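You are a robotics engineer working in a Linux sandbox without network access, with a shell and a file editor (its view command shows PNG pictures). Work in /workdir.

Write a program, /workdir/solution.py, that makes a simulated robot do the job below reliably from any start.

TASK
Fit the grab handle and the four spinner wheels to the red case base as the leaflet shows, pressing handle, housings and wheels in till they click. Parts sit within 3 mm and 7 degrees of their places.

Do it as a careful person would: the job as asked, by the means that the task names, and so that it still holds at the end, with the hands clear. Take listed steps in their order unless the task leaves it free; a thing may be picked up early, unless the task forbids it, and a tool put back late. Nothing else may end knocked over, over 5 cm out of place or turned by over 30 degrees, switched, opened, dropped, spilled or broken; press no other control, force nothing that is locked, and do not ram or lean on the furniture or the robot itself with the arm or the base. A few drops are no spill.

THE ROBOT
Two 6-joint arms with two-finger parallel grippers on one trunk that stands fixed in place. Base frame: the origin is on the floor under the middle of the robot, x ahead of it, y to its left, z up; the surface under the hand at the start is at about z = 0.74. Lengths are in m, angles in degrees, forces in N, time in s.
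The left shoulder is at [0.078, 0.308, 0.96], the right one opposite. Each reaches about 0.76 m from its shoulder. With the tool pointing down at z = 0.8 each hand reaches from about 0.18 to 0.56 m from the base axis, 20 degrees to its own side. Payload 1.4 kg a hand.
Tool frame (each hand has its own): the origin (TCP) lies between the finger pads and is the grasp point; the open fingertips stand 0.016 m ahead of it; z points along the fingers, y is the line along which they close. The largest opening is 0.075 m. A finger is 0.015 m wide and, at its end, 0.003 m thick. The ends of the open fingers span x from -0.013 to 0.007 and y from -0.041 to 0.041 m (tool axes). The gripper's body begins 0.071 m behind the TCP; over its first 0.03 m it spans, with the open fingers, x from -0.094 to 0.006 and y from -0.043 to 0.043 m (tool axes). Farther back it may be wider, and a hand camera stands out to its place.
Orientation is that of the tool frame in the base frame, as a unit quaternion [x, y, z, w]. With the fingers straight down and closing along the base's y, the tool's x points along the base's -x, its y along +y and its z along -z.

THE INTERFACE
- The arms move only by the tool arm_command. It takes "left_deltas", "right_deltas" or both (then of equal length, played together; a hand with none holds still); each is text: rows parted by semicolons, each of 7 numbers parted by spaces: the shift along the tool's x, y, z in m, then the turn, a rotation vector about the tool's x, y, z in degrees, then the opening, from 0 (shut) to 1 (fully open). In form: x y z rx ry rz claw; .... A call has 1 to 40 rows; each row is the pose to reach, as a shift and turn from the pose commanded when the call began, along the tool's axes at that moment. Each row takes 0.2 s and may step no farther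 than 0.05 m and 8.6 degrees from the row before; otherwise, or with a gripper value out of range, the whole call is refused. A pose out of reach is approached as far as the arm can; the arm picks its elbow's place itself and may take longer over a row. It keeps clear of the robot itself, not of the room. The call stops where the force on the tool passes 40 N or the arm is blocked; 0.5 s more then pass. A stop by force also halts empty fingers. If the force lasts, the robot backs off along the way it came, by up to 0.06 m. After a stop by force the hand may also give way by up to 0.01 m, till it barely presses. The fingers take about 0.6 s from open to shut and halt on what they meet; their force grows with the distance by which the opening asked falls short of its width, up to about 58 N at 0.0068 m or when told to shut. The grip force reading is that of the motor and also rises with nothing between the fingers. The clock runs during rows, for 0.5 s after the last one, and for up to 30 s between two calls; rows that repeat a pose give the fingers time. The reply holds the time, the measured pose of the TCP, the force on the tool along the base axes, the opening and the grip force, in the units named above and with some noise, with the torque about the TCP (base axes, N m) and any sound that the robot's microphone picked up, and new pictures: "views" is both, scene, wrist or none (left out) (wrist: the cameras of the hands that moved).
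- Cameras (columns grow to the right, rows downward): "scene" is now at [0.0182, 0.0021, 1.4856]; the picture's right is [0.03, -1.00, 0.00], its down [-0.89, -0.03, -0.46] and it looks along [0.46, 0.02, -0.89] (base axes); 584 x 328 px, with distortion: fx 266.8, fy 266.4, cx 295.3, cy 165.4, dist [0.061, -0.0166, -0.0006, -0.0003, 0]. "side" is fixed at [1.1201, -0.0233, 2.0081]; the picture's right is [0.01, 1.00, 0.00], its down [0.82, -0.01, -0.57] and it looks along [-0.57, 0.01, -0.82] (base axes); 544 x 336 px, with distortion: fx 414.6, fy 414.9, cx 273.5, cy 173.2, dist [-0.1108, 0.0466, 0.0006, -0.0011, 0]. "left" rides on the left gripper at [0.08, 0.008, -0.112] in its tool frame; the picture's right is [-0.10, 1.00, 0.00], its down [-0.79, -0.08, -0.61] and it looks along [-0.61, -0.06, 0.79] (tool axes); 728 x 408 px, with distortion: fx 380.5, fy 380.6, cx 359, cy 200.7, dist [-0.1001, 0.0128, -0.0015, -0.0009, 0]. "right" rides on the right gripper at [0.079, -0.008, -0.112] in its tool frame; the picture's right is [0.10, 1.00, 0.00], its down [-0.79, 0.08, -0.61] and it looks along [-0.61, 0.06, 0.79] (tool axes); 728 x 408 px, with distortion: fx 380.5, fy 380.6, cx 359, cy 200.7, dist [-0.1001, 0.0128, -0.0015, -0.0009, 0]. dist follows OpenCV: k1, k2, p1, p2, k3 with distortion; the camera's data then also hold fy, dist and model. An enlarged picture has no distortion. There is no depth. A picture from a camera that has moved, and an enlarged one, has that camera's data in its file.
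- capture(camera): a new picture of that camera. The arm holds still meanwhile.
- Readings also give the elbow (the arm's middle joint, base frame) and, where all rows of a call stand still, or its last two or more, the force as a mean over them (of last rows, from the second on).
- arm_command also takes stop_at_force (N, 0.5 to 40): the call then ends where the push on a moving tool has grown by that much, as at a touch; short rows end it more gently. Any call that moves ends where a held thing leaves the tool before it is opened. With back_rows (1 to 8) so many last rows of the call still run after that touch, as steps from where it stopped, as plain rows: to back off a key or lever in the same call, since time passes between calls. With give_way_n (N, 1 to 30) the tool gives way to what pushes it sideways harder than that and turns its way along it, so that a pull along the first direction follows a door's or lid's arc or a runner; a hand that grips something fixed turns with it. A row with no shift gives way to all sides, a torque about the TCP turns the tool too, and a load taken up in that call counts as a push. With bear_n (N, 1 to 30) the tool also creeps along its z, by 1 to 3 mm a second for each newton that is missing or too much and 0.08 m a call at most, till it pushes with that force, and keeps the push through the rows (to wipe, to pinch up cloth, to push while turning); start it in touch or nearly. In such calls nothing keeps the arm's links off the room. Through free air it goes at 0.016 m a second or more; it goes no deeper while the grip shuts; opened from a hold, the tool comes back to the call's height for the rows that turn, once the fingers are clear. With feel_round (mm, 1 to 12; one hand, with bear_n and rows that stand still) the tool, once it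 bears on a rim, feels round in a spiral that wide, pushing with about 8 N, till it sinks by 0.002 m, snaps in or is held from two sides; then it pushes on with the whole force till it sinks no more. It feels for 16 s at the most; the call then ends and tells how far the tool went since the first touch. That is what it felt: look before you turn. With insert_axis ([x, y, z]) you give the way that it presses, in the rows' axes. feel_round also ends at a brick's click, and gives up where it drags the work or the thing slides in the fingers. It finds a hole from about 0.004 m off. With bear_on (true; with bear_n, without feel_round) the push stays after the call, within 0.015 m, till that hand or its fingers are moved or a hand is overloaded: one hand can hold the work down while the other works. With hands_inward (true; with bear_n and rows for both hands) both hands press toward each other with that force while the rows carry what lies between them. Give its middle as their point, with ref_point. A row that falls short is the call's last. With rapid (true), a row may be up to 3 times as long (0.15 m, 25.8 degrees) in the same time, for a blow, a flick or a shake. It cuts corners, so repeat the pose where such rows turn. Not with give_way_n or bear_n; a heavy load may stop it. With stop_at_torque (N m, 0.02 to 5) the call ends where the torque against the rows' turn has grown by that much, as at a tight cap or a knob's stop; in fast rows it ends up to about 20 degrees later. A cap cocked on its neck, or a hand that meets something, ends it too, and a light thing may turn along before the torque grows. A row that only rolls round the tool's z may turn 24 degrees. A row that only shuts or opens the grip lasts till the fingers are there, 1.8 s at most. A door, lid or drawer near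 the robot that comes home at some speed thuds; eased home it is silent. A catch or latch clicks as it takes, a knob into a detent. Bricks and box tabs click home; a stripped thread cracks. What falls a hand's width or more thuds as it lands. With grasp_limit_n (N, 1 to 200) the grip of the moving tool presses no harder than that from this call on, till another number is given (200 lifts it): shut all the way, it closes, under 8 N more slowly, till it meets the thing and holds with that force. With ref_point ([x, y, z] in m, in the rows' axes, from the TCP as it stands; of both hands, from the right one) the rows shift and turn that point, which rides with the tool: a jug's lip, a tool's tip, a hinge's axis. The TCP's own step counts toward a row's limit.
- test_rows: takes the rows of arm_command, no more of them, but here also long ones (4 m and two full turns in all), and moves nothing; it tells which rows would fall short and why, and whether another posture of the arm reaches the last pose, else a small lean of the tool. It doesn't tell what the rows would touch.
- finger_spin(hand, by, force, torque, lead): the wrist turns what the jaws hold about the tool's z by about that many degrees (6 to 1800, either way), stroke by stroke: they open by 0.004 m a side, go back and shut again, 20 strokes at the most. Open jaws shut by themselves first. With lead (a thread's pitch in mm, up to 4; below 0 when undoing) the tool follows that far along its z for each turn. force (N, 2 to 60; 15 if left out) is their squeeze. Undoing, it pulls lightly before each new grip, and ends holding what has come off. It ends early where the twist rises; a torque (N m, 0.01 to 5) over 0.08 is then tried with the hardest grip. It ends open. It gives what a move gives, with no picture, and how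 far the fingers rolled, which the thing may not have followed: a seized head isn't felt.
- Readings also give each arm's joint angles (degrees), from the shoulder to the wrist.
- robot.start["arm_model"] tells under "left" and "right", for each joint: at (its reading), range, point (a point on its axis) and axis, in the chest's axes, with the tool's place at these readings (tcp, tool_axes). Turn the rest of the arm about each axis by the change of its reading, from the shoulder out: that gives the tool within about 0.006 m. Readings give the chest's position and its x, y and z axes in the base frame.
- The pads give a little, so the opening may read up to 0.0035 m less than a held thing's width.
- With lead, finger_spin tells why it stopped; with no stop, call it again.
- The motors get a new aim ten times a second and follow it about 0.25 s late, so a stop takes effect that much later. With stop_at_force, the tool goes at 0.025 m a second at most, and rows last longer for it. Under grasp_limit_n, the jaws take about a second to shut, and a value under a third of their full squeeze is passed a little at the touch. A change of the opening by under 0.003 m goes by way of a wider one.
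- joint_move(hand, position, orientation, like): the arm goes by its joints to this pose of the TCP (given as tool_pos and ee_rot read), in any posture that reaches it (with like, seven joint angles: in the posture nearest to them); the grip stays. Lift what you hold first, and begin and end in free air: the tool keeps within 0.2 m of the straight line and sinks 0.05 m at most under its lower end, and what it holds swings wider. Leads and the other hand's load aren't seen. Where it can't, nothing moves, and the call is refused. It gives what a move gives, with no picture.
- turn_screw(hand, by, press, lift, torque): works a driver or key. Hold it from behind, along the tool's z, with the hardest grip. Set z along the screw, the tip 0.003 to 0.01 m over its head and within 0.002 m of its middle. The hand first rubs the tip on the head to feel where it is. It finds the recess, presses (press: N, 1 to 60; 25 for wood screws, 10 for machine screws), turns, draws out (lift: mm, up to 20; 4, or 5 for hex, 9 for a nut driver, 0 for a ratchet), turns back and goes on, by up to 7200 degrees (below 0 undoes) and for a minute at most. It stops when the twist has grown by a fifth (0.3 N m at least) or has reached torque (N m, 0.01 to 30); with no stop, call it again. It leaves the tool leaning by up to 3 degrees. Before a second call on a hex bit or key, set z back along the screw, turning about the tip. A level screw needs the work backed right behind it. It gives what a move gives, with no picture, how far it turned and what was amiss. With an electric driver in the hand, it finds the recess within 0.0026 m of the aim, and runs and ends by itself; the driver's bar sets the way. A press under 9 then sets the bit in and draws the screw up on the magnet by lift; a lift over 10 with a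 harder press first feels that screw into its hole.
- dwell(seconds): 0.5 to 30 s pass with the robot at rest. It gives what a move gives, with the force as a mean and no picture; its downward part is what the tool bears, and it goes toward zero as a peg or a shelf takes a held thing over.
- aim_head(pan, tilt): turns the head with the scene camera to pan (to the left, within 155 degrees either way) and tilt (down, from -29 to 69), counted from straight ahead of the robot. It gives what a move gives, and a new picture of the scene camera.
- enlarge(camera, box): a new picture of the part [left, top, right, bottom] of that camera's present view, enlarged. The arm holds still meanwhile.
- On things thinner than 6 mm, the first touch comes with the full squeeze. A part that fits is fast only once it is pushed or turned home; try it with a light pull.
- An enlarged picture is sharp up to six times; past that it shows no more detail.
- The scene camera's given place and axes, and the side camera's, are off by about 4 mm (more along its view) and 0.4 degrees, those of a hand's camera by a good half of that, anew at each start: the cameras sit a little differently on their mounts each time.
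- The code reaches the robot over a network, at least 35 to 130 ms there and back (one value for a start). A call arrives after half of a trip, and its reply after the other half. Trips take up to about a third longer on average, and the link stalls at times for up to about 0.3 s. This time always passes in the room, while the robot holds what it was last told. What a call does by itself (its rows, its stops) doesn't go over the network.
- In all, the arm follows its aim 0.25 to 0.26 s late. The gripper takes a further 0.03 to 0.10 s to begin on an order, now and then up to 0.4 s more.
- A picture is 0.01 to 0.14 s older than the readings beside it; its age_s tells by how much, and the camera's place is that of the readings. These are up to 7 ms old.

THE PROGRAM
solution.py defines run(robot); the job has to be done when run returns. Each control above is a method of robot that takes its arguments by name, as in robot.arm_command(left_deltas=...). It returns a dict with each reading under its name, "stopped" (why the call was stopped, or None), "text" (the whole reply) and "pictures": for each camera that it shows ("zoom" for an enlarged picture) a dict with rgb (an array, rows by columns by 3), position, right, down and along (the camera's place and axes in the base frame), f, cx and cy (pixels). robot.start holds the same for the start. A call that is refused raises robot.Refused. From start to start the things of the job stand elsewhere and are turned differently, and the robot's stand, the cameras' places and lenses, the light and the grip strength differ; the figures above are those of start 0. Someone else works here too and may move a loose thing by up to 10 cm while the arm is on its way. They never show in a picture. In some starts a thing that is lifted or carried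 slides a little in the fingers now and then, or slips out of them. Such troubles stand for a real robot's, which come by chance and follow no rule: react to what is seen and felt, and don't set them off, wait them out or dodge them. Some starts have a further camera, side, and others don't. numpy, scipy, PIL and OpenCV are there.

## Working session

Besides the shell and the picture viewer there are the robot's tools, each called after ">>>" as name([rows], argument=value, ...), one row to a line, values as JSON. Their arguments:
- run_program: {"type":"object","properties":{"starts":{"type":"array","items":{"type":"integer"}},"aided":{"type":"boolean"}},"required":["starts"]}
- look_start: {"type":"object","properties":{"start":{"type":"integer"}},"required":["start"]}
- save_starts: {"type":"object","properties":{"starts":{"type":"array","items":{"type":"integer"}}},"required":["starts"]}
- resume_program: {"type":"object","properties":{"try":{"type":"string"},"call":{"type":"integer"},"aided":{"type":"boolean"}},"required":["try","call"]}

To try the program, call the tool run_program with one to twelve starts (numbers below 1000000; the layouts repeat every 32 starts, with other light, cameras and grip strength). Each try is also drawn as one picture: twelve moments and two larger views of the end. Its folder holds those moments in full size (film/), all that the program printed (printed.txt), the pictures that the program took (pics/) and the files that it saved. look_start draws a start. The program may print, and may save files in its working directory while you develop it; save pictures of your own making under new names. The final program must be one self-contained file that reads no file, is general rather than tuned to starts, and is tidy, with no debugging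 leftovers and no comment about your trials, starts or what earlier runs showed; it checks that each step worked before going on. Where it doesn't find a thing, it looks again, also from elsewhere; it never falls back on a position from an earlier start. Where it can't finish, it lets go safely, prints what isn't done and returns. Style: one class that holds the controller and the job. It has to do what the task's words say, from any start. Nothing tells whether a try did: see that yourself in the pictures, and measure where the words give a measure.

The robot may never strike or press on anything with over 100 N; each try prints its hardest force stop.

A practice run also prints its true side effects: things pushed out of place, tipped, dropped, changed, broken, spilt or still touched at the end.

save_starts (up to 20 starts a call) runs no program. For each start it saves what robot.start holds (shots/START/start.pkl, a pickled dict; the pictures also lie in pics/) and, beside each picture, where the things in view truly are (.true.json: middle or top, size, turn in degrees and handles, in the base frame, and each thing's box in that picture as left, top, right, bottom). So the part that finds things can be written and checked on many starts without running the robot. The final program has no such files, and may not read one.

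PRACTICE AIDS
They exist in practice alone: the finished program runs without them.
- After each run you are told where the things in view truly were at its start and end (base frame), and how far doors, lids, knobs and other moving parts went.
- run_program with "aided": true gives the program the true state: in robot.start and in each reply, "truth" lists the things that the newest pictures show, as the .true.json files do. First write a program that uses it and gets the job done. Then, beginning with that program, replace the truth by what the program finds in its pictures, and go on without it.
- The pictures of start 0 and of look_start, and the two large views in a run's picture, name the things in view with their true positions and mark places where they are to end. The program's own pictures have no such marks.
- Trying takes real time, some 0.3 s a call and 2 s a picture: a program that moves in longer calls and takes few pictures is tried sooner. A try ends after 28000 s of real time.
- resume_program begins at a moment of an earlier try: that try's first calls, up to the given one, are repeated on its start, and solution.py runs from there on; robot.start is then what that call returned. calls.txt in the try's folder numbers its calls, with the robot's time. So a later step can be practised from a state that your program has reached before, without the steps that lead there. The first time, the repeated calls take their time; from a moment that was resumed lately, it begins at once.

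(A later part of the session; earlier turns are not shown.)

```bash
cd /workdir; cat src/e_finding.py src/d_edges.py
```

```text
# ---------------------------------------------------------------- finding things in a picture

SURVEY_FOCUS = 850.0
SURE = 0.36
MOUNTING_PLATE = loft([oblong(z, 300, 850, 0, 5) for z in (820, 880)], DARK)


def tiles_of(picture, field):
    """Boxes to enlarge that cover a field of view (left, top, right, bottom, over the focal length)."""
    size, centre = np.array(np.shape(picture['rgb'])[1::-1]), np.array([picture['cx'], picture['cy']])
    span = size * picture['f'] / SURVEY_FOCUS
    low, high = np.maximum(centre + picture['f'] * field[:2], 0), np.minimum(centre + picture['f'] * field[2:], size) - span
    return [np.rint([u, v, u + span[0], v + span[1]]).astype(int).tolist()
            for u, v in product(np.linspace(low[0], high[0], 3), (low[1], high[1]))]


def joined(tiles, field):
    """One picture of a field of view from pictures of its parts."""
    f = SURVEY_FOCUS
    centre, size = -f * field[:2], np.int32(f * (field[2:] - field[:2]))
    total, weight = np.zeros((size[1], size[0], 3), np.float32), np.zeros((size[1], size[0]), np.float32)
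    for tile in tiles:
        rgb, k = np.float32(tile['rgb']), f / tile['f']
        M = np.c_[k * np.eye(2), centre - k * np.array([tile['cx'], tile['cy']])]
        fade = cv2.distanceTransform(np.pad(np.ones(np.subtract(rgb.shape[:2], 2), np.uint8), 1), cv2.DIST_L1, 3)
        rgb, fade = cv2.warpAffine(rgb, M, size), cv2.warpAffine(fade, M, size)
        both = (fade > 1) & (weight > 1)
        gain = np.median(total[both, 1] / weight[both] / (rgb[both, 1] + 1e-3)) if both.any() else 1.0
        total += gain * rgb * fade[..., None]
        weight += fade
    rgb = np.uint8(np.clip(total / np.maximum(weight, 1e-3)[..., None] + 0.5, 0, 255))
    return {**tiles[0], 'rgb': rgb, 'f': f, 'fy': f, 'cx': centre[0], 'cy': centre[1]}


def colour_shares(rgb):
    """How well each pixel matches each colour, judged against the green of the table around it."""
    r, g, b = cv2.split(np.log(cv2.GaussianBlur(rgb.astype(np.float32), (0, 0), 0.7) + 8))
    redness, blueness = r - g, b - g
    lit = g > np.percentile(g[::4, ::4], 90) - 0.6
    table = lit & (redness < np.percentile(redness[lit][::7], 8) + 0.05)
    redness -= np.median(redness[table][::7])
    blueness -= np.median(blueness[table][::7])
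    usual = np.median(g[table][::7])
    near = cv2.GaussianBlur(cv2.resize(np.float32(np.dstack([table * (g - usual), table])), None, fx=0.1, fy=0.1,
                                       interpolation=cv2.INTER_AREA), (0, 0), 4)
    light = g - usual - cv2.resize(near[..., 0] / (near[..., 1] + 0.02), g.shape[::-1])
    warm, yellow = ramp(redness, 0.35, 0.55), ramp(blueness, -0.05, -0.25)
    dark = ramp(light, -0.55, -0.8) * (1 - warm)
    grey = ramp(redness, 0.04, 0.085) * (1 - warm - dark)
    cream = grey * ramp(blueness, 0.03, -0.02)
    steel = grey - cream + 0.7 * dark * ramp(light, -1.4, -1.1) * ramp(redness, 0.04, 0.1)
    return cv2.merge([dark, steel, warm * (1 - yellow), warm * yellow, cream, 1 - warm - dark - grey, np.ones_like(g)])


def opened(mask, size):
    return cv2.morphologyEx(np.uint8(mask), cv2.MORPH_OPEN, cv2.getStructuringElement(cv2.MORPH_ELLIPSE, (size, size))) > 0


def widened(mask, size):
    return cv2.dilate(np.uint8(mask), np.ones((size, size), np.uint8)) > 0


def pixels_of(view, points):
    return project(view, apply(inv(view.pose), points))


def ground(view, pixels, z):
    """Where the sight through pixels meets a level."""
    ray = sight(view, pixels) @ view.pose[:3, :3].T
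    return view.pose[:3, 3] + ray * (z - view.pose[2, 3]) / np.minimum(ray[..., 2:], -0.05)


def filled(outlines, size, corner=(0, 0)):
    """A mask of the convex hulls of some sets of pixels."""
    mask = np.zeros(size[::-1], np.uint8)
    for pixels in outlines:
        cv2.fillConvexPoly(mask, cv2.convexHull(np.int32(np.rint(np.clip(pixels - corner, -9e3, 9e3) * 16))), 1, shift=4)
    return mask > 0


def silhouette(view, shape, T=np.eye(4)):
    return filled([project(view, apply(inv(view.pose) @ T, hull)) for hull in shape.hulls], view.size)


def blobs(mask, least):
    """The pixels of each patch of at least that area, the largest first."""
    _, labels, stats, _ = cv2.connectedComponentsWithStats(np.uint8(mask))
    for k in np.argsort(-stats[1:, 4]) + 1:
        x, y, w, h, area = stats[k]
        if area >= least:
            yield np.argwhere(labels[y:y + h, x:x + w] == k)[:, ::-1] + (x, y)


def prepare_search(view, foreground):
    """Adds what a search needs to a view: its colours, the table's extent, and what hides things from it.

    In view.taken are the pixels that can't be a thing yet to be found, in view.veiled those that may hide one.
    """
    view.colours = colour_shares(view.rgb)
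    view.shown = view.colours[..., GREEN] > 0.5
    patches = [p for p in blobs(opened(view.shown, 7), 3000) if abs(ground(view, p.mean(axis=0), TABLE_Z)[1]) < 0.65]
    view.table = filled([np.vstack(patches)[::3]] if patches else [], view.size)
    view.taken = widened(foreground | silhouette(view, MOUNTING_PLATE), 9)
    view.veiled = view.taken.copy()
    view.screens = [*view.screens, apply(inv(view.pose), MOUNTING_PLATE.faces)]


def account_for(view, kind, T):
    """Marks a thing as known in a view."""
    mask = widened(silhouette(view, kind.shape, T), 5)
    if kind in STANDS:
        view.taken |= mask & (view.colours[..., CREAM] > 0.5)
    else:
        view.taken |= mask & (view.colours[..., RED] > 0.5) if kind is BASE else mask
        view.veiled |= mask
    if kind is BASE or kind is LEAFLET:
        view.screens = [*view.screens, apply(inv(view.pose) @ T, kind.shape.faces)]
    view.shown |= mask


def own_colour(colours, kind):
    return np.minimum(colours[..., kind.colours].sum(axis=-1), 1)


def likely_poses(view, kind, merit, blob, level):
    """The rest poses on a level whose silhouettes gather the most merit about a patch, with their scores.

    The spare ones are only worth trying if none of the others is sure.
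    """
    height = level + apply(kind.rests[0, 0], kind.middle)[2]
    spot = ground(view, blob.mean(axis=0), height)
    rests = shifted(kind.rests.reshape(-1, 4, 4), (*spot[:2], level))
    outlines = [project(view, apply(inv(view.pose) @ rests, hull)) for hull in kind.shape.hulls]
    corners = np.hstack(outlines).reshape(-1, 2)
    low, high = np.int32(corners.min(axis=0) - 4), np.int32(corners.max(axis=0) + 5)
    play = np.int32(np.ptp(blob, axis=0) / 2 + (high - low) / 6)
    k = 1 / np.ceil((high - low).max() / 110)
    shrink = partial(cv2.resize, dsize=None, fx=k, fy=k, interpolation=cv2.INTER_AREA)
    area, found = shrink(cv2.warpAffine(merit, np.c_[np.eye(2), play - low] * 1.0, high - low + 2 * play)), []
    for i, T in enumerate(rests):
        inside = filled([outline[i] for outline in outlines], high - low, low)
        stamp = shrink(np.float32(1.5 * inside - 0.5 * widened(inside, 7)))
        _, score, _, place = cv2.minMaxLoc(cv2.matchTemplate(area, stamp, cv2.TM_CCORR))
        shift = ground(view, blob.mean(axis=0) + np.divide(place, k) - play, height) - spot
        found.append(Record(kind=kind, score=score / k ** 2, pose=shifted(T, shift)))
    crowd = min(len(blob) / inside.sum(), 2.0)
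    count = int(len(kind.rests) * max(2, 2.5 * crowd ** 2))
    found.sort(key=lambda guess: -guess.score)
    return [Record(**vars(guess), spare=rank >= count) for rank, guess in enumerate(found[:count + 10])]


def resting_spread(kind, T):
    if kind in PARTS:
        return level_spread(T, 3 * MM, 3 * MM, 5 * DEG, 6 * DEG)
    return level_spread(T, 9 * MM, 2 * MM, 0.5 * DEG, 4 * DEG)


def examine(view, kind, T, cover=None):
    """Fits a thing near a pose. Its quality, from 0 to 1, tells how well edges and colour bear it out."""
    found = fit_shape(view, kind.shape, inv(view.pose) @ T, resting_spread(kind, T) if cover is None else cover, view.screens)
    T = view.pose @ found.pose
    inside = silhouette(view, kind.shape, T)
    own, veiled = own_colour(view.colours[inside], kind) * ~view.taken[inside], view.veiled[inside]
    match = own.sum() / max(np.where(veiled, own, 1).sum(), 0.4 * len(own), 1)
    match *= kind is LEAFLET or view.table[inside].sum() > 0.7 * len(own)
    return Record(kind=kind, pose=T, quality=found.support * ramp(match, 0.2, 0.72),
                  in_sight=np.mean(~veiled) if len(own) else 0.0)


def set_down(view, kind, T, level):
    """The pose that looks the same from a view and touches the level."""
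    ray = apply(T, kind.middle) - view.pose[:3, 3]
    return shifted(T, ray * (level - apply(T, np.vstack(kind.shape.hulls))[:, 2].min()) / ray[2])


def search(view, wanted, level_at, least=0.25):
    """Finds things on the table in a view; wanted holds one entry for each, all of much the same colour."""
    wanted, found, region = list(wanted), [], view.table.copy()
    scale = view.K[0, 0] / norm(ground(view, view.size / 2, TABLE_Z) - view.pose[:3, 3])
    while wanted:
        kinds = {kind.name: kind for kind in wanted}.values()
        own = np.max([own_colour(view.colours, kind) for kind in kinds], axis=0) * ~view.taken
        merit, fits = np.float32(own - (1 - own) * np.where(view.veiled, 0.1, 1)), []
        for blob in blobs(opened((own > 0.75) & region, 5), 0.03 * (min(kind.size for kind in kinds) * scale) ** 2):
            level = level_at(view, blob.mean(axis=0))
            guesses = sorted((guess for kind in kinds for guess in likely_poses(view, kind, merit, blob, level)),
                             key=lambda guess: (guess.spare, -guess.score))
            best, bar = Record(quality=0), 0.75 * max(guess.score for guess in guesses)
            for guess in guesses:
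                if guess.score >= bar and not (guess.spare and best.quality > SURE):
                    best = max(best, examine(view, guess.kind, guess.pose), key=lambda fit: fit.quality)
            if best.quality > least:
                best.pose = set_down(view, best.kind, best.pose, level)
                fits.append(best)
            else:
                region[blob[:, 1], blob[:, 0]] = False
        count = len(found)
        for fit in sorted(fits, key=lambda fit: -fit.quality):
            if fit.kind in wanted and view.taken[silhouette(view, fit.kind.shape, fit.pose)].mean() < 0.65:
                wanted.remove(fit.kind)
                found.append(fit)
                account_for(view, fit.kind, fit.pose)
        if len(found) == count:
            break
    return found


def label_vote(view, base):
    """Above 0 where a view shows the label on the base's -y wall or none on its +y wall; below 0 for the reverse."""
    vote, (x, z) = 0.0, np.array(list(product(range(-110, 111, 4), (17, 20.5, 24)))).T
    for side in (1, -1):
        spots = apply(base, np.c_[x, np.full(len(x), -95 * side), z] * MM)
        facing = unit(view.pose[:3, 3] - spots.mean(axis=0)) @ base[:3, 1] * -side
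        pixels = np.rint(pixels_of(view, spots)).astype(int)
        shown = np.all((pixels >= 0) & (pixels < view.size), axis=1) & ~hidden(apply(inv(view.pose), spots), view.screens[0])
        label, wall = (view.rgb[pixels[use, 1], pixels[use, 0], 1] for use in (shown & (np.abs(x) < 50), shown & (np.abs(x) > 62)))
        if facing > 0.15 and min(len(label), len(wall)) > 20:
            contrast = np.percentile(label, 70) / max(np.percentile(wall, 70), 1)
            vote += side * facing * np.mean(shown) * (2 * ramp(contrast, 1.1, 1.6) - 1)
    return vote
# ---------------------------------------------------------------- fitting shapes to edges

def make_view(picture):
    rgb = np.asarray(picture['rgb'])
    K = np.array([[picture['f'], 0, picture['cx']], [0, picture.get('fy', picture['f']), picture['cy']], [0, 0, 1.0]])
    if 'dist' in picture:
        rgb = cv2.undistort(rgb, K, np.asarray(picture['dist'], float))
    U, _, V = np.linalg.svd(np.array([picture['right'], picture['down'], picture['along']]).T)
    r, g, b = cv2.split(cv2.GaussianBlur(rgb.astype(np.float32), (0, 0), 0.6))
    tone = cv2.merge([0.35 * r + 0.5 * g + 0.15 * b, 0.7 * (r - g), 0.5 * (b - g)])
    return Record(rgb=rgb, K=K, size=np.array(rgb.shape[1::-1]), pose=pose(U @ V, picture['position']), tone=tone,
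                  colours=None, screens=[])


def project(view, points):
    return points[..., :2] / np.maximum(points[..., 2:], 0.01) * view.K[[0, 1], [0, 1]] + view.K[:2, 2]


def sight(view, pixels):
    flat = (np.asarray(pixels, float) - view.K[:2, 2]) / view.K[[0, 1], [0, 1]]
    return np.concatenate([flat, np.ones(flat.shape[:-1] + (1,))], axis=-1)


def hidden(points, faces):
    """Which points lie behind a face, all in a camera's axes."""
    normal = unit(np.cross(faces[:, 1] - faces[:, 0], faces[:, 2] - faces[:, 0]))
    offset = np.sum(normal * faces[:, 0], axis=1)
    front = offset < -1e-6
    faces, points = faces[front], points.astype(np.float32)
    behind = points @ normal[front].T.astype(np.float32) < (offset[front] - 0.2 * MM).astype(np.float32)
    for i in range(3):
        behind &= points @ np.cross(faces[:, i], faces[:, i - 1]).T.astype(np.float32) >= 0
    return behind.any(axis=1)


def edge_samples(view, shape, T, screens=(), spacing=5.0, most=1200):
    """Spots on the edges that show with the shape at T (camera's axes) behind the screens' faces."""
    e = shape.edges
    A, B = apply(T, e[:, :3]), apply(T, e[:, 3:6])
    back = -unit(A + B)
    left, right = (np.sum(e[:, k:k + 3] * (back @ T[:3, :3]), axis=1) > 0 for k in (6, 9))
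    sharp = (np.sum(e[:, 6:9] * e[:, 9:12], axis=1) < 0.9) | (e[:, 12] != e[:, 13])
    outline = (left != right) & (e[:, 14] == 0)
    use = np.flatnonzero((outline | left & right & sharp) & (np.maximum(A[:, 2], B[:, 2]) > 0.03))
    depth = np.maximum(np.minimum(A[use, 2], B[use, 2]), 0.08)
    length = norm(np.cross(B[use] - A[use], back[use]), axis=1) * view.K[0, 0] / depth
    at = np.arange(spacing / 2, length.sum() - 1e-6, spacing)
    ends = np.cumsum(length)
    k = np.searchsorted(ends, at)
    edge, share = use[k], 1 - (ends[k] - at) / length[k]
    P = A[edge] + share[:, None] * (B - A)[edge]
    pixels = project(view, P)
    keep = np.flatnonzero((P[:, 2] > 0.03) & np.all((pixels > 3) & (pixels < view.size - 4), axis=1))
    keep = keep[np.linspace(0, len(keep) - 1, min(len(keep), most)).astype(int)]
    keep = keep[~hidden(P[keep], np.vstack([apply(T, shape.faces), *screens]))]
    colours = np.c_[np.where(left, e[:, 12], ANY), np.where(right, e[:, 13], ANY)].astype(int)
    return Record(edge=edge[keep], share=share[keep], colours=colours[edge[keep]])


def edge_lines(view, shape, T, samples):
    """Where the samples show, the normals there (toward the edge's right), and their shift for a twist."""
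    A, B = shape.edges[samples.edge, :3], shape.edges[samples.edge, 3:6]
    X = A + samples.share[:, None] * (B - A)
    P = apply(T, X)
    pixels = project(view, P)
    along = unit(project(view, P + 0.1 * MM * unit(B - A) @ T[:3, :3].T) - pixels)
    normal = np.c_[-along[:, 1], along[:, 0]]
    slope = np.c_[normal, -np.sum(normal * P[:, :2], axis=1) / P[:, 2]] * view.K[0, 0] / P[:, 2:] @ T[:3, :3]
    return pixels, normal, np.c_[slope, np.cross(X, slope)]


def edge_evidence(view, pixels, normal, colours, reach):
    """For each sample and each step along its normal: how clearly a fitting edge shows, and just where."""
    steps = np.arange(-reach - 3, reach + 4, dtype=np.float32)
    tangent = np.c_[-normal[:, 1], normal[:, 0]]
    grid = (pixels[:, None] + steps[None, :, None] * normal[:, None]).astype(np.float32)
    strips = [cv2.remap(view.tone, grid + np.float32(t * tangent[:, None]), None, cv2.INTER_LINEAR,
                        borderMode=cv2.BORDER_REPLICATE) for t in (-2, 0, 2)]
    tone = sum(strips) / 3
    level = 25 + (tone[:, :-6, 0] + tone[:, 6:, 0]) / 2
    rise = norm(tone[:, 2:] - tone[:, :-2], axis=2)
    skew = norm(strips[2] - strips[0], axis=2)[:, 3:-3] / 2
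    a, b, c = rise[:, 1:-3], rise[:, 2:-2], rise[:, 3:-1]
    clear = np.maximum((b - 0.8 * skew - 0.5 * np.minimum(rise[:, :-4], rise[:, 4:])) / level - 0.008, 0)
    strength = ((b > a) & (b >= c)) * clear / (clear + 0.04)
    if view.colours is not None:
        spot = np.clip(np.rint(grid).astype(int), 0, view.size - 1)
        for side, span in enumerate((spot[:, :-6], spot[:, 6:])):
            strength *= 0.25 + 0.75 * view.colours[span[..., 1], span[..., 0], colours[:, side, None]]
    place = steps[3:-3] + np.clip(0.5 * (a - c) / np.minimum(a - 2 * b + c, -1e-6), -0.5, 0.5)
    return strength.astype(np.float32), place.astype(np.float32)


def settle_on_edges(J, strength, place, twists, mean, prior, blurs):
    """Draws each trial twist onto the edges; gives the best one, its information and its support."""
    n, width = strength.shape
    reach, rows = width // 2, np.arange(n)
    JJ = (J[:, :, None] * J[:, None, :]).reshape(n, 36)
    for blur in blurs:
        mass = gaussian_filter1d(strength, blur, axis=1, mode='constant')
        aim = gaussian_filter1d(strength * place, blur, axis=1, mode='constant') / np.maximum(mass, 1e-9)
        trust = mass / (mass + 0.1 / blur)
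        for _ in range(4):
            at = np.clip(np.rint(twists @ J.T).astype(int) + reach, 0, width - 1)
            weight = trust[rows, at] * (min(1.0, 60 / n) / (0.5 * blur) ** 2)
            H = (weight @ JJ).reshape(-1, 6, 6)
            twists = np.linalg.solve(H + prior, ((weight * aim[rows, at]) @ J + prior @ mean)[..., None])[..., 0]
        at = np.clip(np.rint(twists @ J.T).astype(int) + reach, 0, width - 1)
        miss = (twists @ J.T - aim[rows, at]) / blur
        support = (trust[rows, at] * np.exp(-0.5 * np.minimum(miss ** 2, 9))).mean(axis=1)
        score = 150 * support - 0.5 * np.sum((twists - mean) @ prior * (twists - mean), axis=1)
        order = np.argsort(-score)[:max(8, len(twists) // 2)]
        twists, H, support = twists[order], H[order], support[order]
    return twists[0], H[0], support[0]


def fit_shape(view, shape, guess, cover, screens=(), passes=3):
    """The shape's pose in the camera's axes, from a guess and that guess's covariance."""
    chance = np.random.default_rng(0)
    prior, root = inv(cover), np.linalg.cholesky(cover)
    T = guess
    for k in range(passes):
        samples = edge_samples(view, shape, T, screens)
        if len(samples.edge) < 12:
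            return Record(pose=guess, information=np.zeros((6, 6)), support=0.0, count=0)
        pixels, normal, J = edge_lines(view, shape, T, samples)
        scatter = max(np.sqrt(np.mean(np.sum((J @ root) ** 2, axis=1))), 1e-3)
        wide = min(scatter, 30.0 if k == 0 else 4.0 if k < passes - 1 else 1.5)
        twists = chance.normal(size=(int(12 + 12 * wide), 6)) @ root.T * (wide / scatter)
        twists[0] = 0
        blurs = [b for b in (7.0, 4.0, 2.2) if b < 0.8 * wide] + [1.3, 0.9]
        strength, place = edge_evidence(view, pixels, normal, samples.colours, int(3 * wide + 5))
        twist, H, support = settle_on_edges(J, strength, place, twists, twist_to(T, guess), prior, blurs)
        T = nudge(T, twist)
    return Record(pose=T, information=H, support=support, count=len(pixels))
```

```bash
cd /workdir; cat src/a_geometry.py src/b_shapes.py
```

```text
"""Fits the grab handle and the four spinner wheels to the red case base.

The head camera surveys the table, a planner picks hand, grip and, where one grip won't do, a place to set the
part down between, and the hand's camera guides each grip and each fit. A filter learns the arms' errors on the way.

Poses are 4 x 4 matrices in m; a twist is a shift and a rotation vector in a pose's own axes.
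Shapes are drawn up in mm. The base's x runs along its long side, its label faces -y.
"""
from contextlib import suppress
from functools import partial
from itertools import product
from types import SimpleNamespace as Record

import cv2
import numpy as np
from numpy.linalg import inv, norm
from scipy.ndimage import gaussian_filter1d
from scipy.spatial.transform import Rotation

MM, DEG = 0.001, np.pi / 180
TABLE_Z = 0.74
X_AXIS, Y_AXIS, Z_AXIS = np.eye(3)


# ---------------------------------------------------------------- poses

def about(axis, angle):
    c, s, i, j = np.cos(angle), np.sin(angle), (axis + 1) % 3, (axis + 2) % 3
    R = np.zeros(np.shape(angle) + (3, 3))
    R[..., axis, axis], R[..., i, i], R[..., j, j], R[..., j, i], R[..., i, j] = 1, c, c, s, -s
    return R


rx, ry, rz = (partial(about, axis) for axis in range(3))


def turn(vector):
    return cv2.Rodrigues(np.array(vector, float))[0]


def rotvec(R):
    return Rotation.from_matrix(R).as_rotvec()


def aligning(a, b):
    """The least turn that takes direction a to direction b."""
    return Rotation.align_vectors([b], [a])[0].as_matrix()


def pose(R=np.eye(3), p=(0, 0, 0)):
    T = np.zeros(np.broadcast_shapes(np.shape(R)[:-2], np.shape(p)[:-1]) + (4, 4))
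    T[..., :3, :3], T[..., :3, 3], T[..., 3, 3] = R, p, 1
    return T


def apply(T, points):
    return points @ T[..., :3, :3].swapaxes(-1, -2) + (T[:3, 3] if T.ndim == 2 else T[:, None, :3, 3])


def nudge(T, twist):
    return T @ pose(turn(twist[3:]), twist[:3])


def twist_to(A, B):
    D = inv(A) @ B
    return np.concatenate([D[..., :3, 3], rotvec(D[..., :3, :3])], axis=-1)


def shifted(T, shift):
    return pose(p=shift) @ T


def raised(T, height):
    return shifted(T, (0, 0, height))


def backed(T, distance):
    return T @ pose(p=(0, 0, -distance))


def unit(v):
    return v / np.maximum(norm(v, axis=-1, keepdims=True), 1e-12)


def ramp(x, zero, one):
    return np.clip((x - zero) / (one - zero), 0, 1)


def spread(shift, angle, frame=np.eye(4)):
    """Covariance of a twist whose parts scatter so much in the axes of a frame."""
    R = frame[:3, :3]
    carry = np.block([[R, np.cross(frame[:3, 3], R.T).T], [np.zeros((3, 3)), R]])
    return carry @ np.diag(np.r_[np.ones(3) * shift, np.ones(3) * angle] ** 2) @ carry.T


def level_spread(T, shift, height, tilt, yaw):
    """Covariance of the twist of a thing at T that scatters so much along and off the table."""
    return spread((shift, shift, height), (tilt, tilt, yaw), pose(T[:3, :3].T))


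# ---------------------------------------------------------------- the arms

SIDE = {'left': 1.0, 'right': -1.0}
UPPER_ARM, FOREARM, FOREARM_BEND = 0.264, float(np.hypot(0.245, 0.06)), float(np.arctan2(0.06, 0.245))
JOINT_RANGE = np.radians([[-148, 148], [-88, 118], [14, 175], [-88, 88], [-88, 88], [-118, 118]])
STRETCHED = 26 * DEG
FLANGE = pose([[0, 0, 1], [0, 1, 0], [-1, 0, 0]], (0.1663, 0, -0.044))


def arm_chain(hand, q):
    """The tool's pose, and the places and axes of the six joints."""
    R1 = rz(q[..., 0])
    R2 = R1 @ ry(q[..., 1])
    R3 = R2 @ ry(q[..., 2] - np.pi / 2)
    R4 = R3 @ ry(q[..., 3])
    R6 = R4 @ rz(q[..., 4]) @ rx(q[..., 5])
    links = np.broadcast_arrays((0.06, 0.3 * SIDE[hand], 0.96), 0.02 * R1[..., 0], UPPER_ARM * R2[..., 2],
                                R3 @ (0.245, 0, 0.06), 0.074 * R4[..., 0], 0)
    places = np.cumsum(links, axis=0)
    axes = np.array([R1[..., 2], R1[..., 1], R1[..., 1], R1[..., 1], R4[..., 2], R6[..., 0]])
    return pose(R6, places[5]) @ FLANGE, places, axes


def tool_pose(hand, q):
    return arm_chain(hand, q)[0]


def jacobian(hand, q, point):
    """Shift of a point of the tool, and the tool's turn, for each joint (robot's axes)."""
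    T, places, axes = arm_chain(hand, q)
    return np.c_[np.cross(axes, apply(T, point) - places), axes].T


def joints_for(hand, T):
    """Joint angles that give a tool pose, their ranges aside; where it is too far, the arm stretches toward it."""
    wrist = T @ inv(FLANGE)
    x, y, z = np.moveaxis(wrist[..., :3, 3] - (0.06, 0.3 * SIDE[hand], 0.96), -1, 0)
    swing = np.arctan2(y, x)
    M = rz(-swing) @ wrist[..., :3, :3]
    pitch = np.arctan2(-M[..., 2, 0], M[..., 0, 0])
    out, up = np.hypot(x, y) - 0.02 - 0.074 * np.cos(pitch), z + 0.074 * np.sin(pitch)
    fold = (out ** 2 + up ** 2 - UPPER_ARM ** 2 - FOREARM ** 2) / (2 * UPPER_ARM * FOREARM)
    bend = np.arccos(np.clip(fold, -1, np.cos(STRETCHED - FOREARM_BEND)))
    shoulder = np.arctan2(out, up) - np.arctan2(FOREARM * np.sin(bend), UPPER_ARM + FOREARM * np.cos(bend))
    elbow = bend + FOREARM_BEND
    return np.stack([swing, shoulder, elbow, pitch - shoulder - elbow + np.pi / 2,
                     np.arcsin(np.clip(M[..., 1, 0], -1, 1)), np.arctan2(-M[..., 1, 2], M[..., 1, 1])], axis=-1)


def joint_room(q):
    """How far the joint nearest to the end of its range is from it; below 0 for angles the arm can't take."""
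    return np.minimum(q - JOINT_RANGE[:, 0], JOINT_RANGE[:, 1] - q).min(axis=-1)


def straight_line(A, B, pace):
    twist = twist_to(A, B)
    count = int(max(norm(twist[:3]) / pace, norm(twist[3:]) / (6 * DEG))) + 1
    return np.array([nudge(A, twist * k / count) for k in range(1, count + 1)])


def joint_line(hand, start, end, pace):
    """Joint angles from start to end, in steps that shift the tool by pace at most and turn it by 7 degrees."""
    poses = tool_pose(hand, np.linspace(start, end, 13))
    steps = norm(twist_to(poses[:-1], poses[1:]).reshape(-1, 2, 3), axis=2) / (pace, 7 * DEG)
    return np.linspace(start, end, int(12 * steps.max()) + 2)[1:]


def paced(hand, start, aims, pace=0.046):
    return np.vstack([joint_line(hand, a, b, pace) for a, b in zip([start, *aims], aims)])
# ---------------------------------------------------------------- shapes

DARK, STEEL, RED, ORANGE, CREAM, GREEN, ANY = range(7)
ALONG_X = np.array([[0, 0, 1.0], [1, 0, 0], [0, 1, 0]])
CORNERS = np.array([[1, 1], [-1, 1], [-1, -1], [1, -1]])


def oblong(z, width, depth, radius=0.0, x=0.0, y=0.0, steps=4):
    angle = np.arange(4)[:, None] * np.pi / 2 + (np.linspace(0, np.pi / 2, steps + 1) if radius else np.zeros(1))
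    corner = CORNERS * [width / 2 - radius, depth / 2 - radius] + [x, y]
    flat = (corner[:, None] + radius * np.dstack([np.cos(angle), np.sin(angle)])).reshape(-1, 2)
    return np.c_[flat, np.full(len(flat), z)]


def circle(z, diameter, x=0.0, y=0.0, steps=32):
    angle = np.arange(steps) * 2 * np.pi / steps
    return np.c_[x + diameter / 2 * np.cos(angle), y + diameter / 2 * np.sin(angle), np.full(steps, z)]


def loft(rings, colours, rooted=False, axes=np.eye(3)):
    """The skin over a row of rings; a rooted one grows out of another skin.

    An edge is a row of: start, end, the normals and colours to its left and right, whether it is a root.
    """
    P = np.array(rings) @ axes.T * MM
    Q = np.roll(P, -1, axis=1)
    k, n = P.shape[:2]
    side = unit(np.cross(Q[1:] - P[:-1], P[1:] - Q[:-1]))
    caps = unit(np.cross(P, Q).sum(axis=1))
    normal = np.concatenate([np.tile(caps[0] * (1 if rooted else -1), (1, n, 1)), side, np.tile(caps[-1], (1, n, 1))])
    colour = np.broadcast_to(np.array(colours)[..., None], (k + 1, n))
    faces = [np.stack([P[:-1], Q[:-1], Q[1:]], axis=2), np.stack([P[:-1], Q[1:], P[1:]], axis=2),
             np.stack([np.tile(P[-1, 0], (n - 2, 1)), P[-1, 1:-1], P[-1, 2:]], axis=1)]
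    if not rooted:
        faces.append(np.stack([np.tile(P[0, 0], (n - 2, 1)), P[0, 2:], P[0, 1:-1]], axis=1))
    root = np.zeros((k, n, 1))
    root[0] = rooted
    around = np.dstack([P, Q, normal[1:], normal[:-1], colour[1:], colour[:-1], root])
    upward = np.dstack([P[:-1], P[1:], np.roll(side, 1, axis=1), side, colour[1:-1], colour[1:-1], root[1:]])
    return Record(faces=np.vstack([f.reshape(-1, 3, 3) for f in faces]), hulls=[P.reshape(-1, 3)],
                  edges=np.vstack([around.reshape(-1, 15), upward.reshape(-1, 15)]))


def solid(*shapes):
    return Record(faces=np.vstack([s.faces for s in shapes]), edges=np.vstack([s.edges for s in shapes]),
                  hulls=[hull for s in shapes for hull in s.hulls])


def moved(shape, T):
    e, R = shape.edges, T[:3, :3]
    edges = np.c_[apply(T, e[:, :3]), apply(T, e[:, 3:6]), e[:, 6:9] @ R.T, e[:, 9:12] @ R.T, e[:, 12:]]
    return Record(faces=apply(T, shape.faces), edges=edges, hulls=[apply(T, hull) for hull in shape.hulls])


def surface(shape, spacing=1.2 * MM):
    """Points strewn over a shape's faces."""
    F, chance = shape.faces, np.random.default_rng(0)
    area = norm(np.cross(F[:, 1] - F[:, 0], F[:, 2] - F[:, 0]), axis=1) / 2
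    face = chance.choice(len(F), int(area.sum() / spacing ** 2), p=area / area.sum())
    return np.einsum('ij,ijk->ik', chance.dirichlet(np.ones(3), len(face)), F[face])


def base_shape():
    def socket(x, y, width, depth, wall, radius):
        rim = [oblong(z, width + 2 * wall, depth + 2 * wall, radius, x, y) for z in (44, 53)]
        well = [oblong(z, width + flare, depth + flare, 0.3, x, y) for z, flare in ((53, 3), (51.5, 0), (44.05, 0))]
        return loft(rim + well, RED, True)
    body = [oblong(z, 300 - 2 * inset, 190 - 2 * inset, 22 - inset, steps=6) for z, inset in ((5.7, 0), (38, 0), (44, 5))]
    return solid(loft([oblong(z, 302, 192, 23, steps=6) for z in (0, 5.7)], DARK), loft(body, RED, True),
                 *[socket(x, y, 36.6, 36.6, 6.1, 5.3) for x, y in CORNERS * (112, 57)],
                 *[socket(x, 0, 14.6, 18.6, 4.1, 3.4) for x in (-45, 45)],
                 *[loft([oblong(z, 156, 7, 0, 0, y) for z in (44, 44.6)], RED, True) for y in (-65.5, -44.5, 44.5, 65.5)])


def handle_shape():
    bar = [oblong(z, 116 - 2 * inset, 22 - 2 * inset, 8 - inset) for z, inset in ((15.7, 2.5), (18, 0), (24.7, 0), (27.7, 2.7))]
    return solid(loft(bar, DARK), *[loft([oblong(z, 13.8, 17.8, 1, x, steps=2) for z in (-9, 0)], DARK) for x in (-45, 45)],
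                 *[loft([oblong(z, 17.8, 22, 2.7, x, steps=2) for z in (0, 17)], DARK) for x in (-45, 45)])


def housing_shape():
    dome = [circle(z, d) for z, d in ((7.8, 42.1), (18.9, 28.6), (18.9, 13.6), (17.4, 10.7), (7.85, 10.7))]
    return solid(loft([oblong(z, 35.8, 35.8, 2) for z in (-9, 0)], DARK), loft([oblong(z, 54, 54, 9) for z in (0, 7.8)], DARK),
                 loft(dome, DARK, True),
                 *[loft([circle(z, 4.6, x, y, 12) for z in (7.8, 8.5)], ANY, True) for x, y in CORNERS * 20.1])


def fork_shape():
    profile = np.array([(-13.4, 5), (13.1, 5), (23.9, 22.7), (23.9, 28.6), (0.75, 28.6), (-13.4, 10)])
    prongs = [[oblong(28.6, 13, 6.3, 0, 0, y), oblong(36.1, 13, 6.3, 0, 0, y), oblong(39.6, 9.5, 2.05, 0, 0, y + lean)]
              for y, lean in ((5.65, -0.3), (20.15, 0.3))]
    return solid(loft([circle(z, d, steps=20) for z, d in ((-18.5, 7.4), (-17.2, 10), (0, 10))], STEEL),
                 loft([circle(z, 29.2) for z in (0, 5)], STEEL),
                 loft([np.c_[profile, np.full(6, x)] for x in (-6.5, 6.5)], STEEL, axes=ALONG_X),
                 *[loft(rings, STEEL, True) for rings in prongs])


def wheel_shape():
    disc = [circle(x, d) for x, d in ((7.2, 34.8), (7.2, 46.7), (8.5, 50), (18, 50), (19.3, 46.7), (19.3, 34.6),
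                                      (19.3, 30.2), (17.3, 29.2))]
    colours = [ORANGE] + [DARK] * 5 + [ORANGE] * 3
    return solid(loft(disc, colours, axes=ALONG_X), loft(disc, colours, axes=rz(np.pi) @ ALONG_X),
                 loft([circle(x, 7, steps=12) for x in (-7.2, 7.2)], ANY, axes=ALONG_X))


def fork_stand_shape():
    peg = ((6, 21.5), (24.5, 21.5), (24.5, 10.6), (6.05, 10.6))
    return solid(loft([oblong(z, 124, 124, 2, steps=2) for z in (0, 6)], [ANY, ANY, CREAM]),
                 *[loft([circle(z, d, x, y, 16) for z, d in peg], ANY, True) for x, y in CORNERS * 34])


def wheel_stand_shape():
    return solid(loft([oblong(z, 144, 152, 2, steps=2) for z in (0, 6)], [ANY, ANY, CREAM]),
                 *[loft([oblong(z, 132, 4, 0, 0, y) for z in (6, 10)], ANY, True) for y in (-61, -27, 27, 61)])


def leaflet_shape():
    return loft([oblong(z, 2, 420, 0, z * np.tan(30 * DEG)) for z in (0, 257)], ANY)


FINGER = ((-66, -62, 12, 25), (-51, -48, 12.2, 17.8), (-13.5, -26.6, 8.5, 6.5), (6.6, -12.9, 6.9, 4.3), (16, -3.7, 6.6, 2.9))


def finger_shape(opening, pad=0.0):
    """Both fingers in the tool's axes; a section of FINGER is z, the back's and the front's x, the thickness."""
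    return solid(*[loft([oblong(z + pad * (z > 10), front - back + 2 * pad, thick + 2 * pad, 0, (front + back) / 2,
                                side * (opening / MM + thick) / 2) for z, back, front, thick in FINGER], DARK, True)
                   for side in (1, -1)])
```

```bash
cd /workdir; cat dev/log.py dev/resume.py dev/resume.sh dev/lib2.py dev/p2.py dev/brief.py; ls runs | tail -30; du -sh runs; df -h /workdir | tail -1
```

```text
import time, pickle, traceback
np.set_printoptions(precision=1, suppress=True, linewidth=200)
K6=np.r_[[1000]*3,[57.3]*3]
LOG=open('log.txt','a',buffering=1)
def say(*a): print(*a,file=LOG)
FITS=[]; TRACE=open('trace.txt','a',buffering=1)
_fit=fit_shape
def fit_shape(view,shape,guess,cover,screens=(),passes=3):
    f=_fit(view,shape,guess,cover,screens,passes)
    if passes>3: view.__dict__.setdefault('fits',[]).append((shape,f,screens)); FITS.append((f,guess))
    return f
def overlay(view,items):
    im=(255*(cv2.cvtColor(view.rgb,cv2.COLOR_RGB2BGR)/255.)**.7).astype(np.uint8)
    for k,(shape,T,sc) in enumerate(items):
        s=edge_samples(view,shape,T,sc,spacing=4.0,most=3000)
        if len(s.edge):
            p=np.rint(edge_lines(view,shape,T,s)[0]).astype(int); im[p[:,1],p[:,0]]=[(0,255,255),(255,255,0),(255,0,255)][k%3]
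    return im
def short(T): return '(%.3f %.3f %.3f)'%tuple(T[:3,3])
def tilt_of(T): return np.arccos(np.clip(-T[2,2],-1,1))/DEG
class Logged(Assembler):
    n=0; view=None; calls=0; t0=time.time()
    def call(s,control,**k):
        s.calls+=1; r=super().call(control,**k)
        if r.get('heard'): say('   HEARD',r['heard'],'call',s.calls)
        if r.get('stopped'): say('   STOPPED',r['stopped'],'call',s.calls)
        for l in r['text'].split('\n'):
            if not l.startswith(('left_','right_','chest','clock','head pan','heard','stopped')) and 'allow a turn' not in l and control=='arm_command': say('   TEXT call',s.calls,l[:200])
        return r
    def flush(s):
        v=s.view; s.view=None
        if v is not None:
            cv2.imwrite('w%03d.jpg'%v.n,overlay(v,[(a,f.pose,c) for a,f,c in getattr(v,'fits',[])]),[1,85])
    def wrist_view(s,h):
        s.flush(); v=super().wrist_view(h); s.n+=1; v.n=s.n; v.call=s.calls; s.view=v
        say(' look w%03d call %d'%(s.n,s.calls),h,np.rint(s.joints(h)/DEG).astype(int)); return v
    def report(s,tag):
        say('   %s'%tag,' | '.join('%.2f n%d %s'%(f.support,f.count,twist_to(g,f.pose)*K6) for f,g in FITS)); FITS.clear()
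    def see_base(s,v):
        t0=inv(s.base())@s.tool(v.hand); r=super().see_base(v); say('   base %.2f n%d tool corr'%(FITS[-1][0].support,FITS[-1][0].count),twist_to(t0,inv(s.base())@s.tool(v.hand))*K6); FITS.clear(); return r
    def see_fingers(s,v): r=super().see_fingers(v); s.report('fingers'); return r
    def see_held(s,v):
        try: return super().see_held(v)
        finally: s.report('held')
    def see_part(s,*a): r=super().see_part(*a); s.report('part'); return r
    def trim(s,h,T,p,slack,tries=4):
        c=s.calls; e=super().trim(h,T,p,slack,tries); now=s.tool(h)
        say('   trim %.1f in %d'%(e,s.calls-c),*([np.r_[apply(now,p)-apply(T,p),rotvec(now[:3,:3]@T[:3,:3].T)]*K6,'lag',(s.aim[h]-s.joints(h))/DEG,s.reading[h+'_contact_force']] if e>3 else [])); return e
    def follow(s,h,goals):
        super().follow(h,goals); print(s.calls,h[0],*np.round(np.r_[goals[-1],s.aim[h],s.joints(h),s.links(h)]/DEG,2),file=TRACE)
    def press(s,h,p,F): say('   press',F); return super().press(h,p,F)
    def off_seat(s,seat): o=super().off_seat(seat); say('   off',o*K6); return o
    def set_opening(s,h,o): super().set_opening(h,o); say('   opening %.1f -> %.1f call %d'%(o*1e3,s.reading[h+'_width']*1e3,s.calls))
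    def survey(s):
        s.flush(); t=time.process_time(); v=super().survey(); s.n+=1
        say('SURVEY s%03d call %d clock %.0f real %.0f cpu %.0f (+%.1f)'%(s.n,s.calls,s.reading['clock'],time.time()-s.t0,time.process_time(),time.process_time()-t),'missing',[k.name for k in PARTS+STANDS+[LEAFLET] for _ in range(s.missing(k))],
            ' '.join('%s%.2f'%(i.kind.name.split()[-1][:2],i.quality) for i in s.things if i.seat is None))
        cv2.imwrite('s%03d.jpg'%s.n,overlay(v,[(i.kind.shape,inv(v.pose)@s.place(i),()) for i in s.things]),[1,85])
        s.dump(); return v
    def dump(s):
        d=dict(vars(s)); [d.pop(k,0) for k in ('robot','view','reading')]
        pack=lambda i: {**vars(i),'kind':i.kind.name}
        d['things']=[pack(i) for i in s.things]; d['room']={**vars(s.room),'field':None,'clutter':np.uint8(s.room.clutter*100+.5)}
        d['held']=s.held and {**vars(s.held),'item':pack(s.held.item)}; d.pop('truth',0); d['maps']={}
        import gzip; pickle.dump(d,gzip.open('state%04d.pk'%s.calls,'wb',1))
    def plan(s,kind):
        t=time.process_time(); p=super().plan(kind)
        return s.tell(p,t,'PLAN')
    def plan_rescue(s): t=time.process_time(); return s.tell(super().plan_rescue(),t,'PLAN RESCUE')
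    def tell(s,p,t,tag):
        if p: kind=p.item.kind; say(tag,'skew %.0f'%(p.skew/DEG),'%s %s %s up %.0f risk %.1f tilt %.0f cpu %.1f'%(kind.name,p.hand,short(s.place(p.item)),np.arccos(np.clip(s.place(p.item)[2,2],-1,1))/DEG,p.risk,tilt_of(s.place(p.item)@p.grip),time.process_time()-t))
        return p
    def choose_grip(s,plan,T):
        g,w,o=super().choose_grip(plan,T); say('   grip w%.1f open %.1f tilt %.0f'%(w*1e3,o*1e3,tilt_of(T@g)),g[:3,3]*1e3); return g,w,o
    def choose_station(s,st):
        c=super().choose_station(st)
        if c: say('STATION',short(c[0].pose),'table' if c[0].seat is None else 'seat','final' if c[0].final else 'relay','onward %.1f tilt %.0f call %d'%(c[0].onward,tilt_of(c[0].pose@c[1]@inv(s.held.grip)),s.calls))
        return c
    def check(s,h,item,final): super().check(h,item,final); say('CHECKED',item.kind.name,'done' if item.done else 'not done')
    def face_label(s): say('LABEL %.2f'%s.label,'yaw %.0f'%(np.arctan2(s.base()[1,0],s.base()[0,0])/DEG)); super().face_label()
    def recover(s):
        say('SETBACK call',s.calls,traceback.format_exc().strip().split('\n')[-1]); s.flush(); super().recover()
    def finish(s): super().finish(); s.flush(); say('END clock %.0f real %.0f cpu %.0f'%(s.reading['clock'],time.time()-s.t0,time.process_time()))
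def run(robot): Logged(robot).run()
import gzip
class Resumed(Logged):
    def prepare(s): pass
def run(robot):
    global MOST_MOVES
    MOST_MOVES=1+1
    s=Resumed(robot); d=pickle.load(gzip.open('/workdir/runs/014_start8/state%04d.pk'%74)); KN={k.name:k for k in PARTS+STANDS+[BASE,LEAFLET]}
    room=s.room; vars(s).update(d); un=lambda i: Record(**{**i,'kind':KN[i['kind']]})
    s.things=[un(i) for i in d['things']]; s.room=Record(**{**vars(room),**d['room'],'clutter':np.float32(d['room']['clutter'])/100})
    if d['held']: s.held=Record(**{**d['held'],'item':un(d['held']['item'])})
    s.map_room(); s.run()
#!/bin/sh
# resume.sh run_start call [moves] : solution.py goes on from that dumped survey
cat > /workdir/dev/resume.py <<X
import gzip
class Resumed(Logged):
    def prepare(s): pass
def run(robot):
    global MOST_MOVES
    MOST_MOVES=${3:-69}+1
    s=Resumed(robot); d=pickle.load(gzip.open('/workdir/runs/$1/state%04d.pk'%$2)); KN={k.name:k for k in PARTS+STANDS+[BASE,LEAFLET]}
    room=s.room; vars(s).update(d); un=lambda i: Record(**{**i,'kind':KN[i['kind']]})
    s.things=[un(i) for i in d['things']]; s.room=Record(**{**vars(room),**d['room'],'clutter':np.float32(d['room']['clutter'])/100})
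    if d['held']: s.held=Record(**{**d['held'],'item':un(d['held']['item'])})
    s.map_room(); s.run()
X
python3 /workdir/dev/build.py debug resume
"""dev: offline Assembler from a dumped state"""
import sys; sys.path.insert(0,'/workdir/dev')
from r1 import *
import gzip
KN={k.name:k for k in PARTS+STANDS+[BASE,LEAFLET]}
def restore(path,s=None):
    d=pickle.load(gzip.open(path)); s=s or Assembler.__new__(Assembler); vars(s).update(d)
    un=lambda i: Record(**{**i,'kind':KN[i['kind']]})
    s.things=[un(i) for i in d['things']]; s.room=Record(**{**d['room'],'clutter':np.float32(d['room']['clutter'])/100})
    if d['held']: s.held=Record(**{**d['held'],'item':un(d['held']['item'])})
    s.maps={}; s.rescues=d.get('rescues',8); s.map_room(); return s
def state_of(n):
    return sorted(glob.glob('/workdir/runs/012_start%d/state*.pk'%n if n else '/workdir/runs/011_start0/state0033.pk'))[-1]
def picture(run,name):
    j=json.load(open(f'{run}/pics/{name}.json')); j['rgb']=cv2.cvtColor(cv2.imread(f'{run}/pics/{name}.png'),cv2.COLOR_BGR2RGB); return j
def tilt_of(T): return np.arccos(np.clip(-T[2,2],-1,1))/DEG
def wrist_pics(run):
    """look number -> picture name"""
    import re
    names=[f[:-5] for f in sorted(glob.glob(run+'/pics/*_zoom.json'),key=lambda f:int(f.split('/')[-1].split('_')[0])) if json.load(open(f))['position'][2]<1.4]
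    looks=[int(m) for m in re.findall(r' look w(\d+)',open(run+'/log.txt').read())]
    return dict(zip(looks,[n.split('/')[-1] for n in names]))
"""dev: p2.py layouts... plays the planner through the whole job from a dumped survey"""
from lib2 import *
def sim(path,tag):
    s=restore(path); log=[]; t0=time.time(); worst=0
    for kind in PARTS:
        for it in range(18):
            if s.left_to_fit(kind)<=s.missing(kind): break
            p=s.rescues and s.plan_rescue(); s.rescues=s.rescues-1 if p else 0; resc=bool(p); p=p or s.plan(kind)
            if p is None:
                log.append('STUCK %s %s'%(kind.name,[(np.round(o.pose[:2,3],2).tolist(),int(np.arccos(o.pose[2,2])/DEG)) for o in s.things if o.kind is kind and not o.done])); worst=99
                break
            k=p.item.kind; T=s.place(p.item); g,w,o=s.choose_grip(p,T); f=p.way_in
            s.forget(p.item); s.map_room(); s.held=Record(item=p.item,hand=p.hand,grip=inv(g),width=w); st,sym=s.choose_station(p.stations); s.held=None
            c=stance_risks(s.room,p.hand,(st.pose@sym@g)[None],np.array([w]))[0]; worst=max(worst,f,c)
            if k is FORK or max(f,c)>5 or not st.final:
                log.append('%s%s%s%s w%d%s %.0f/%.0f t%.0f/%.0f%s'%('RESC%s '%T[:2,3].round(2) if resc else '',k.name.split()[1][:2],'F' if k is FORK and T[2,2]<0 else '',p.hand[0],w*1e3,' sk%.0f'%(p.skew/DEG) if p.skew else '',f,c,tilt_of(T@g),tilt_of(st.pose@sym@g),'' if st.final else '>tab' if st.seat is None else '>hou'))
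            vars(p.item).update(pose=st.pose,seat=st.seat,done=st.final); s.things.append(p.item)
    print(tag,'worst %.1f'%worst,'%.0fs'%(time.time()-t0),'; '.join(log),flush=True); return s
if __name__=='__main__':
    for n in map(int,sys.argv[1:]): sim(state_of(n),n)
"""dev: brief.py run [starts] - one line for each move of a logged run"""
import sys,glob,re
for d in sorted(glob.glob('/workdir/runs/%s_start*'%sys.argv[1]),key=lambda d:int(d.split('start')[1])):
    if sys.argv[2:] and d.split('start')[1] not in sys.argv[2:]: continue
    out=[]
    for l in open(d+'/log.txt'):
        m=re.match(r'PLAN( RESCUE)? skew (\S+) \w+ (\w+) (\w)\w+ \((\S+) (\S+) \S+\) up (\d+) risk (\S+) tilt (\d+)',l)
        if m: out.append('| %s%s%s %s%s r%.0f'%('R' if m[1] else '',m[3][:2],m[4],'sk%s '%m[2] if m[2]!='0' else '','(%.2f,%.2f)'%(float(m[5]),float(m[6])) if float(m[8])>8 else '',float(m[8])))
        m=re.match(r'   grip w(\d+)',l)
        if m: out.append('w'+m[1])
        m=re.match(r'STATION .*\) (\w+) (\w+) onward (\S+) tilt (\d+)',l)
        if m: out.append(('>tab' if m[1]=='table' else '>hou' if m[2]=='relay' else '>')+m[4])
        if l.startswith('CHECKED') and 'not done' not in l: out.append('ok')
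        m=re.match(r'SETBACK call (\d+) \S+ (.*)',l)
        if m: out.append('!!%s %s'%(m[1],m[2][:70]))
        if l.startswith('END'): out.append(l.strip())
    print(d.split('/')[-1],' '.join(out).replace('  ',' '),'\n')
007_start0
008_start0
009_start0
010_start0
011_start0
012_start11
012_start12
012_start13
012_start14
012_start15
012_start3
012_start4
012_start6
012_start7
012_start9
013_start0
013_start1
013_start3
014_start1
014_start2
014_start3
014_start4
014_start5
014_start6
014_start7
014_start8
015_start8
016_start8
017_start8
018_start8
1.6G	runs
/dev/vda        252G  3.1G   79G   4% /
```

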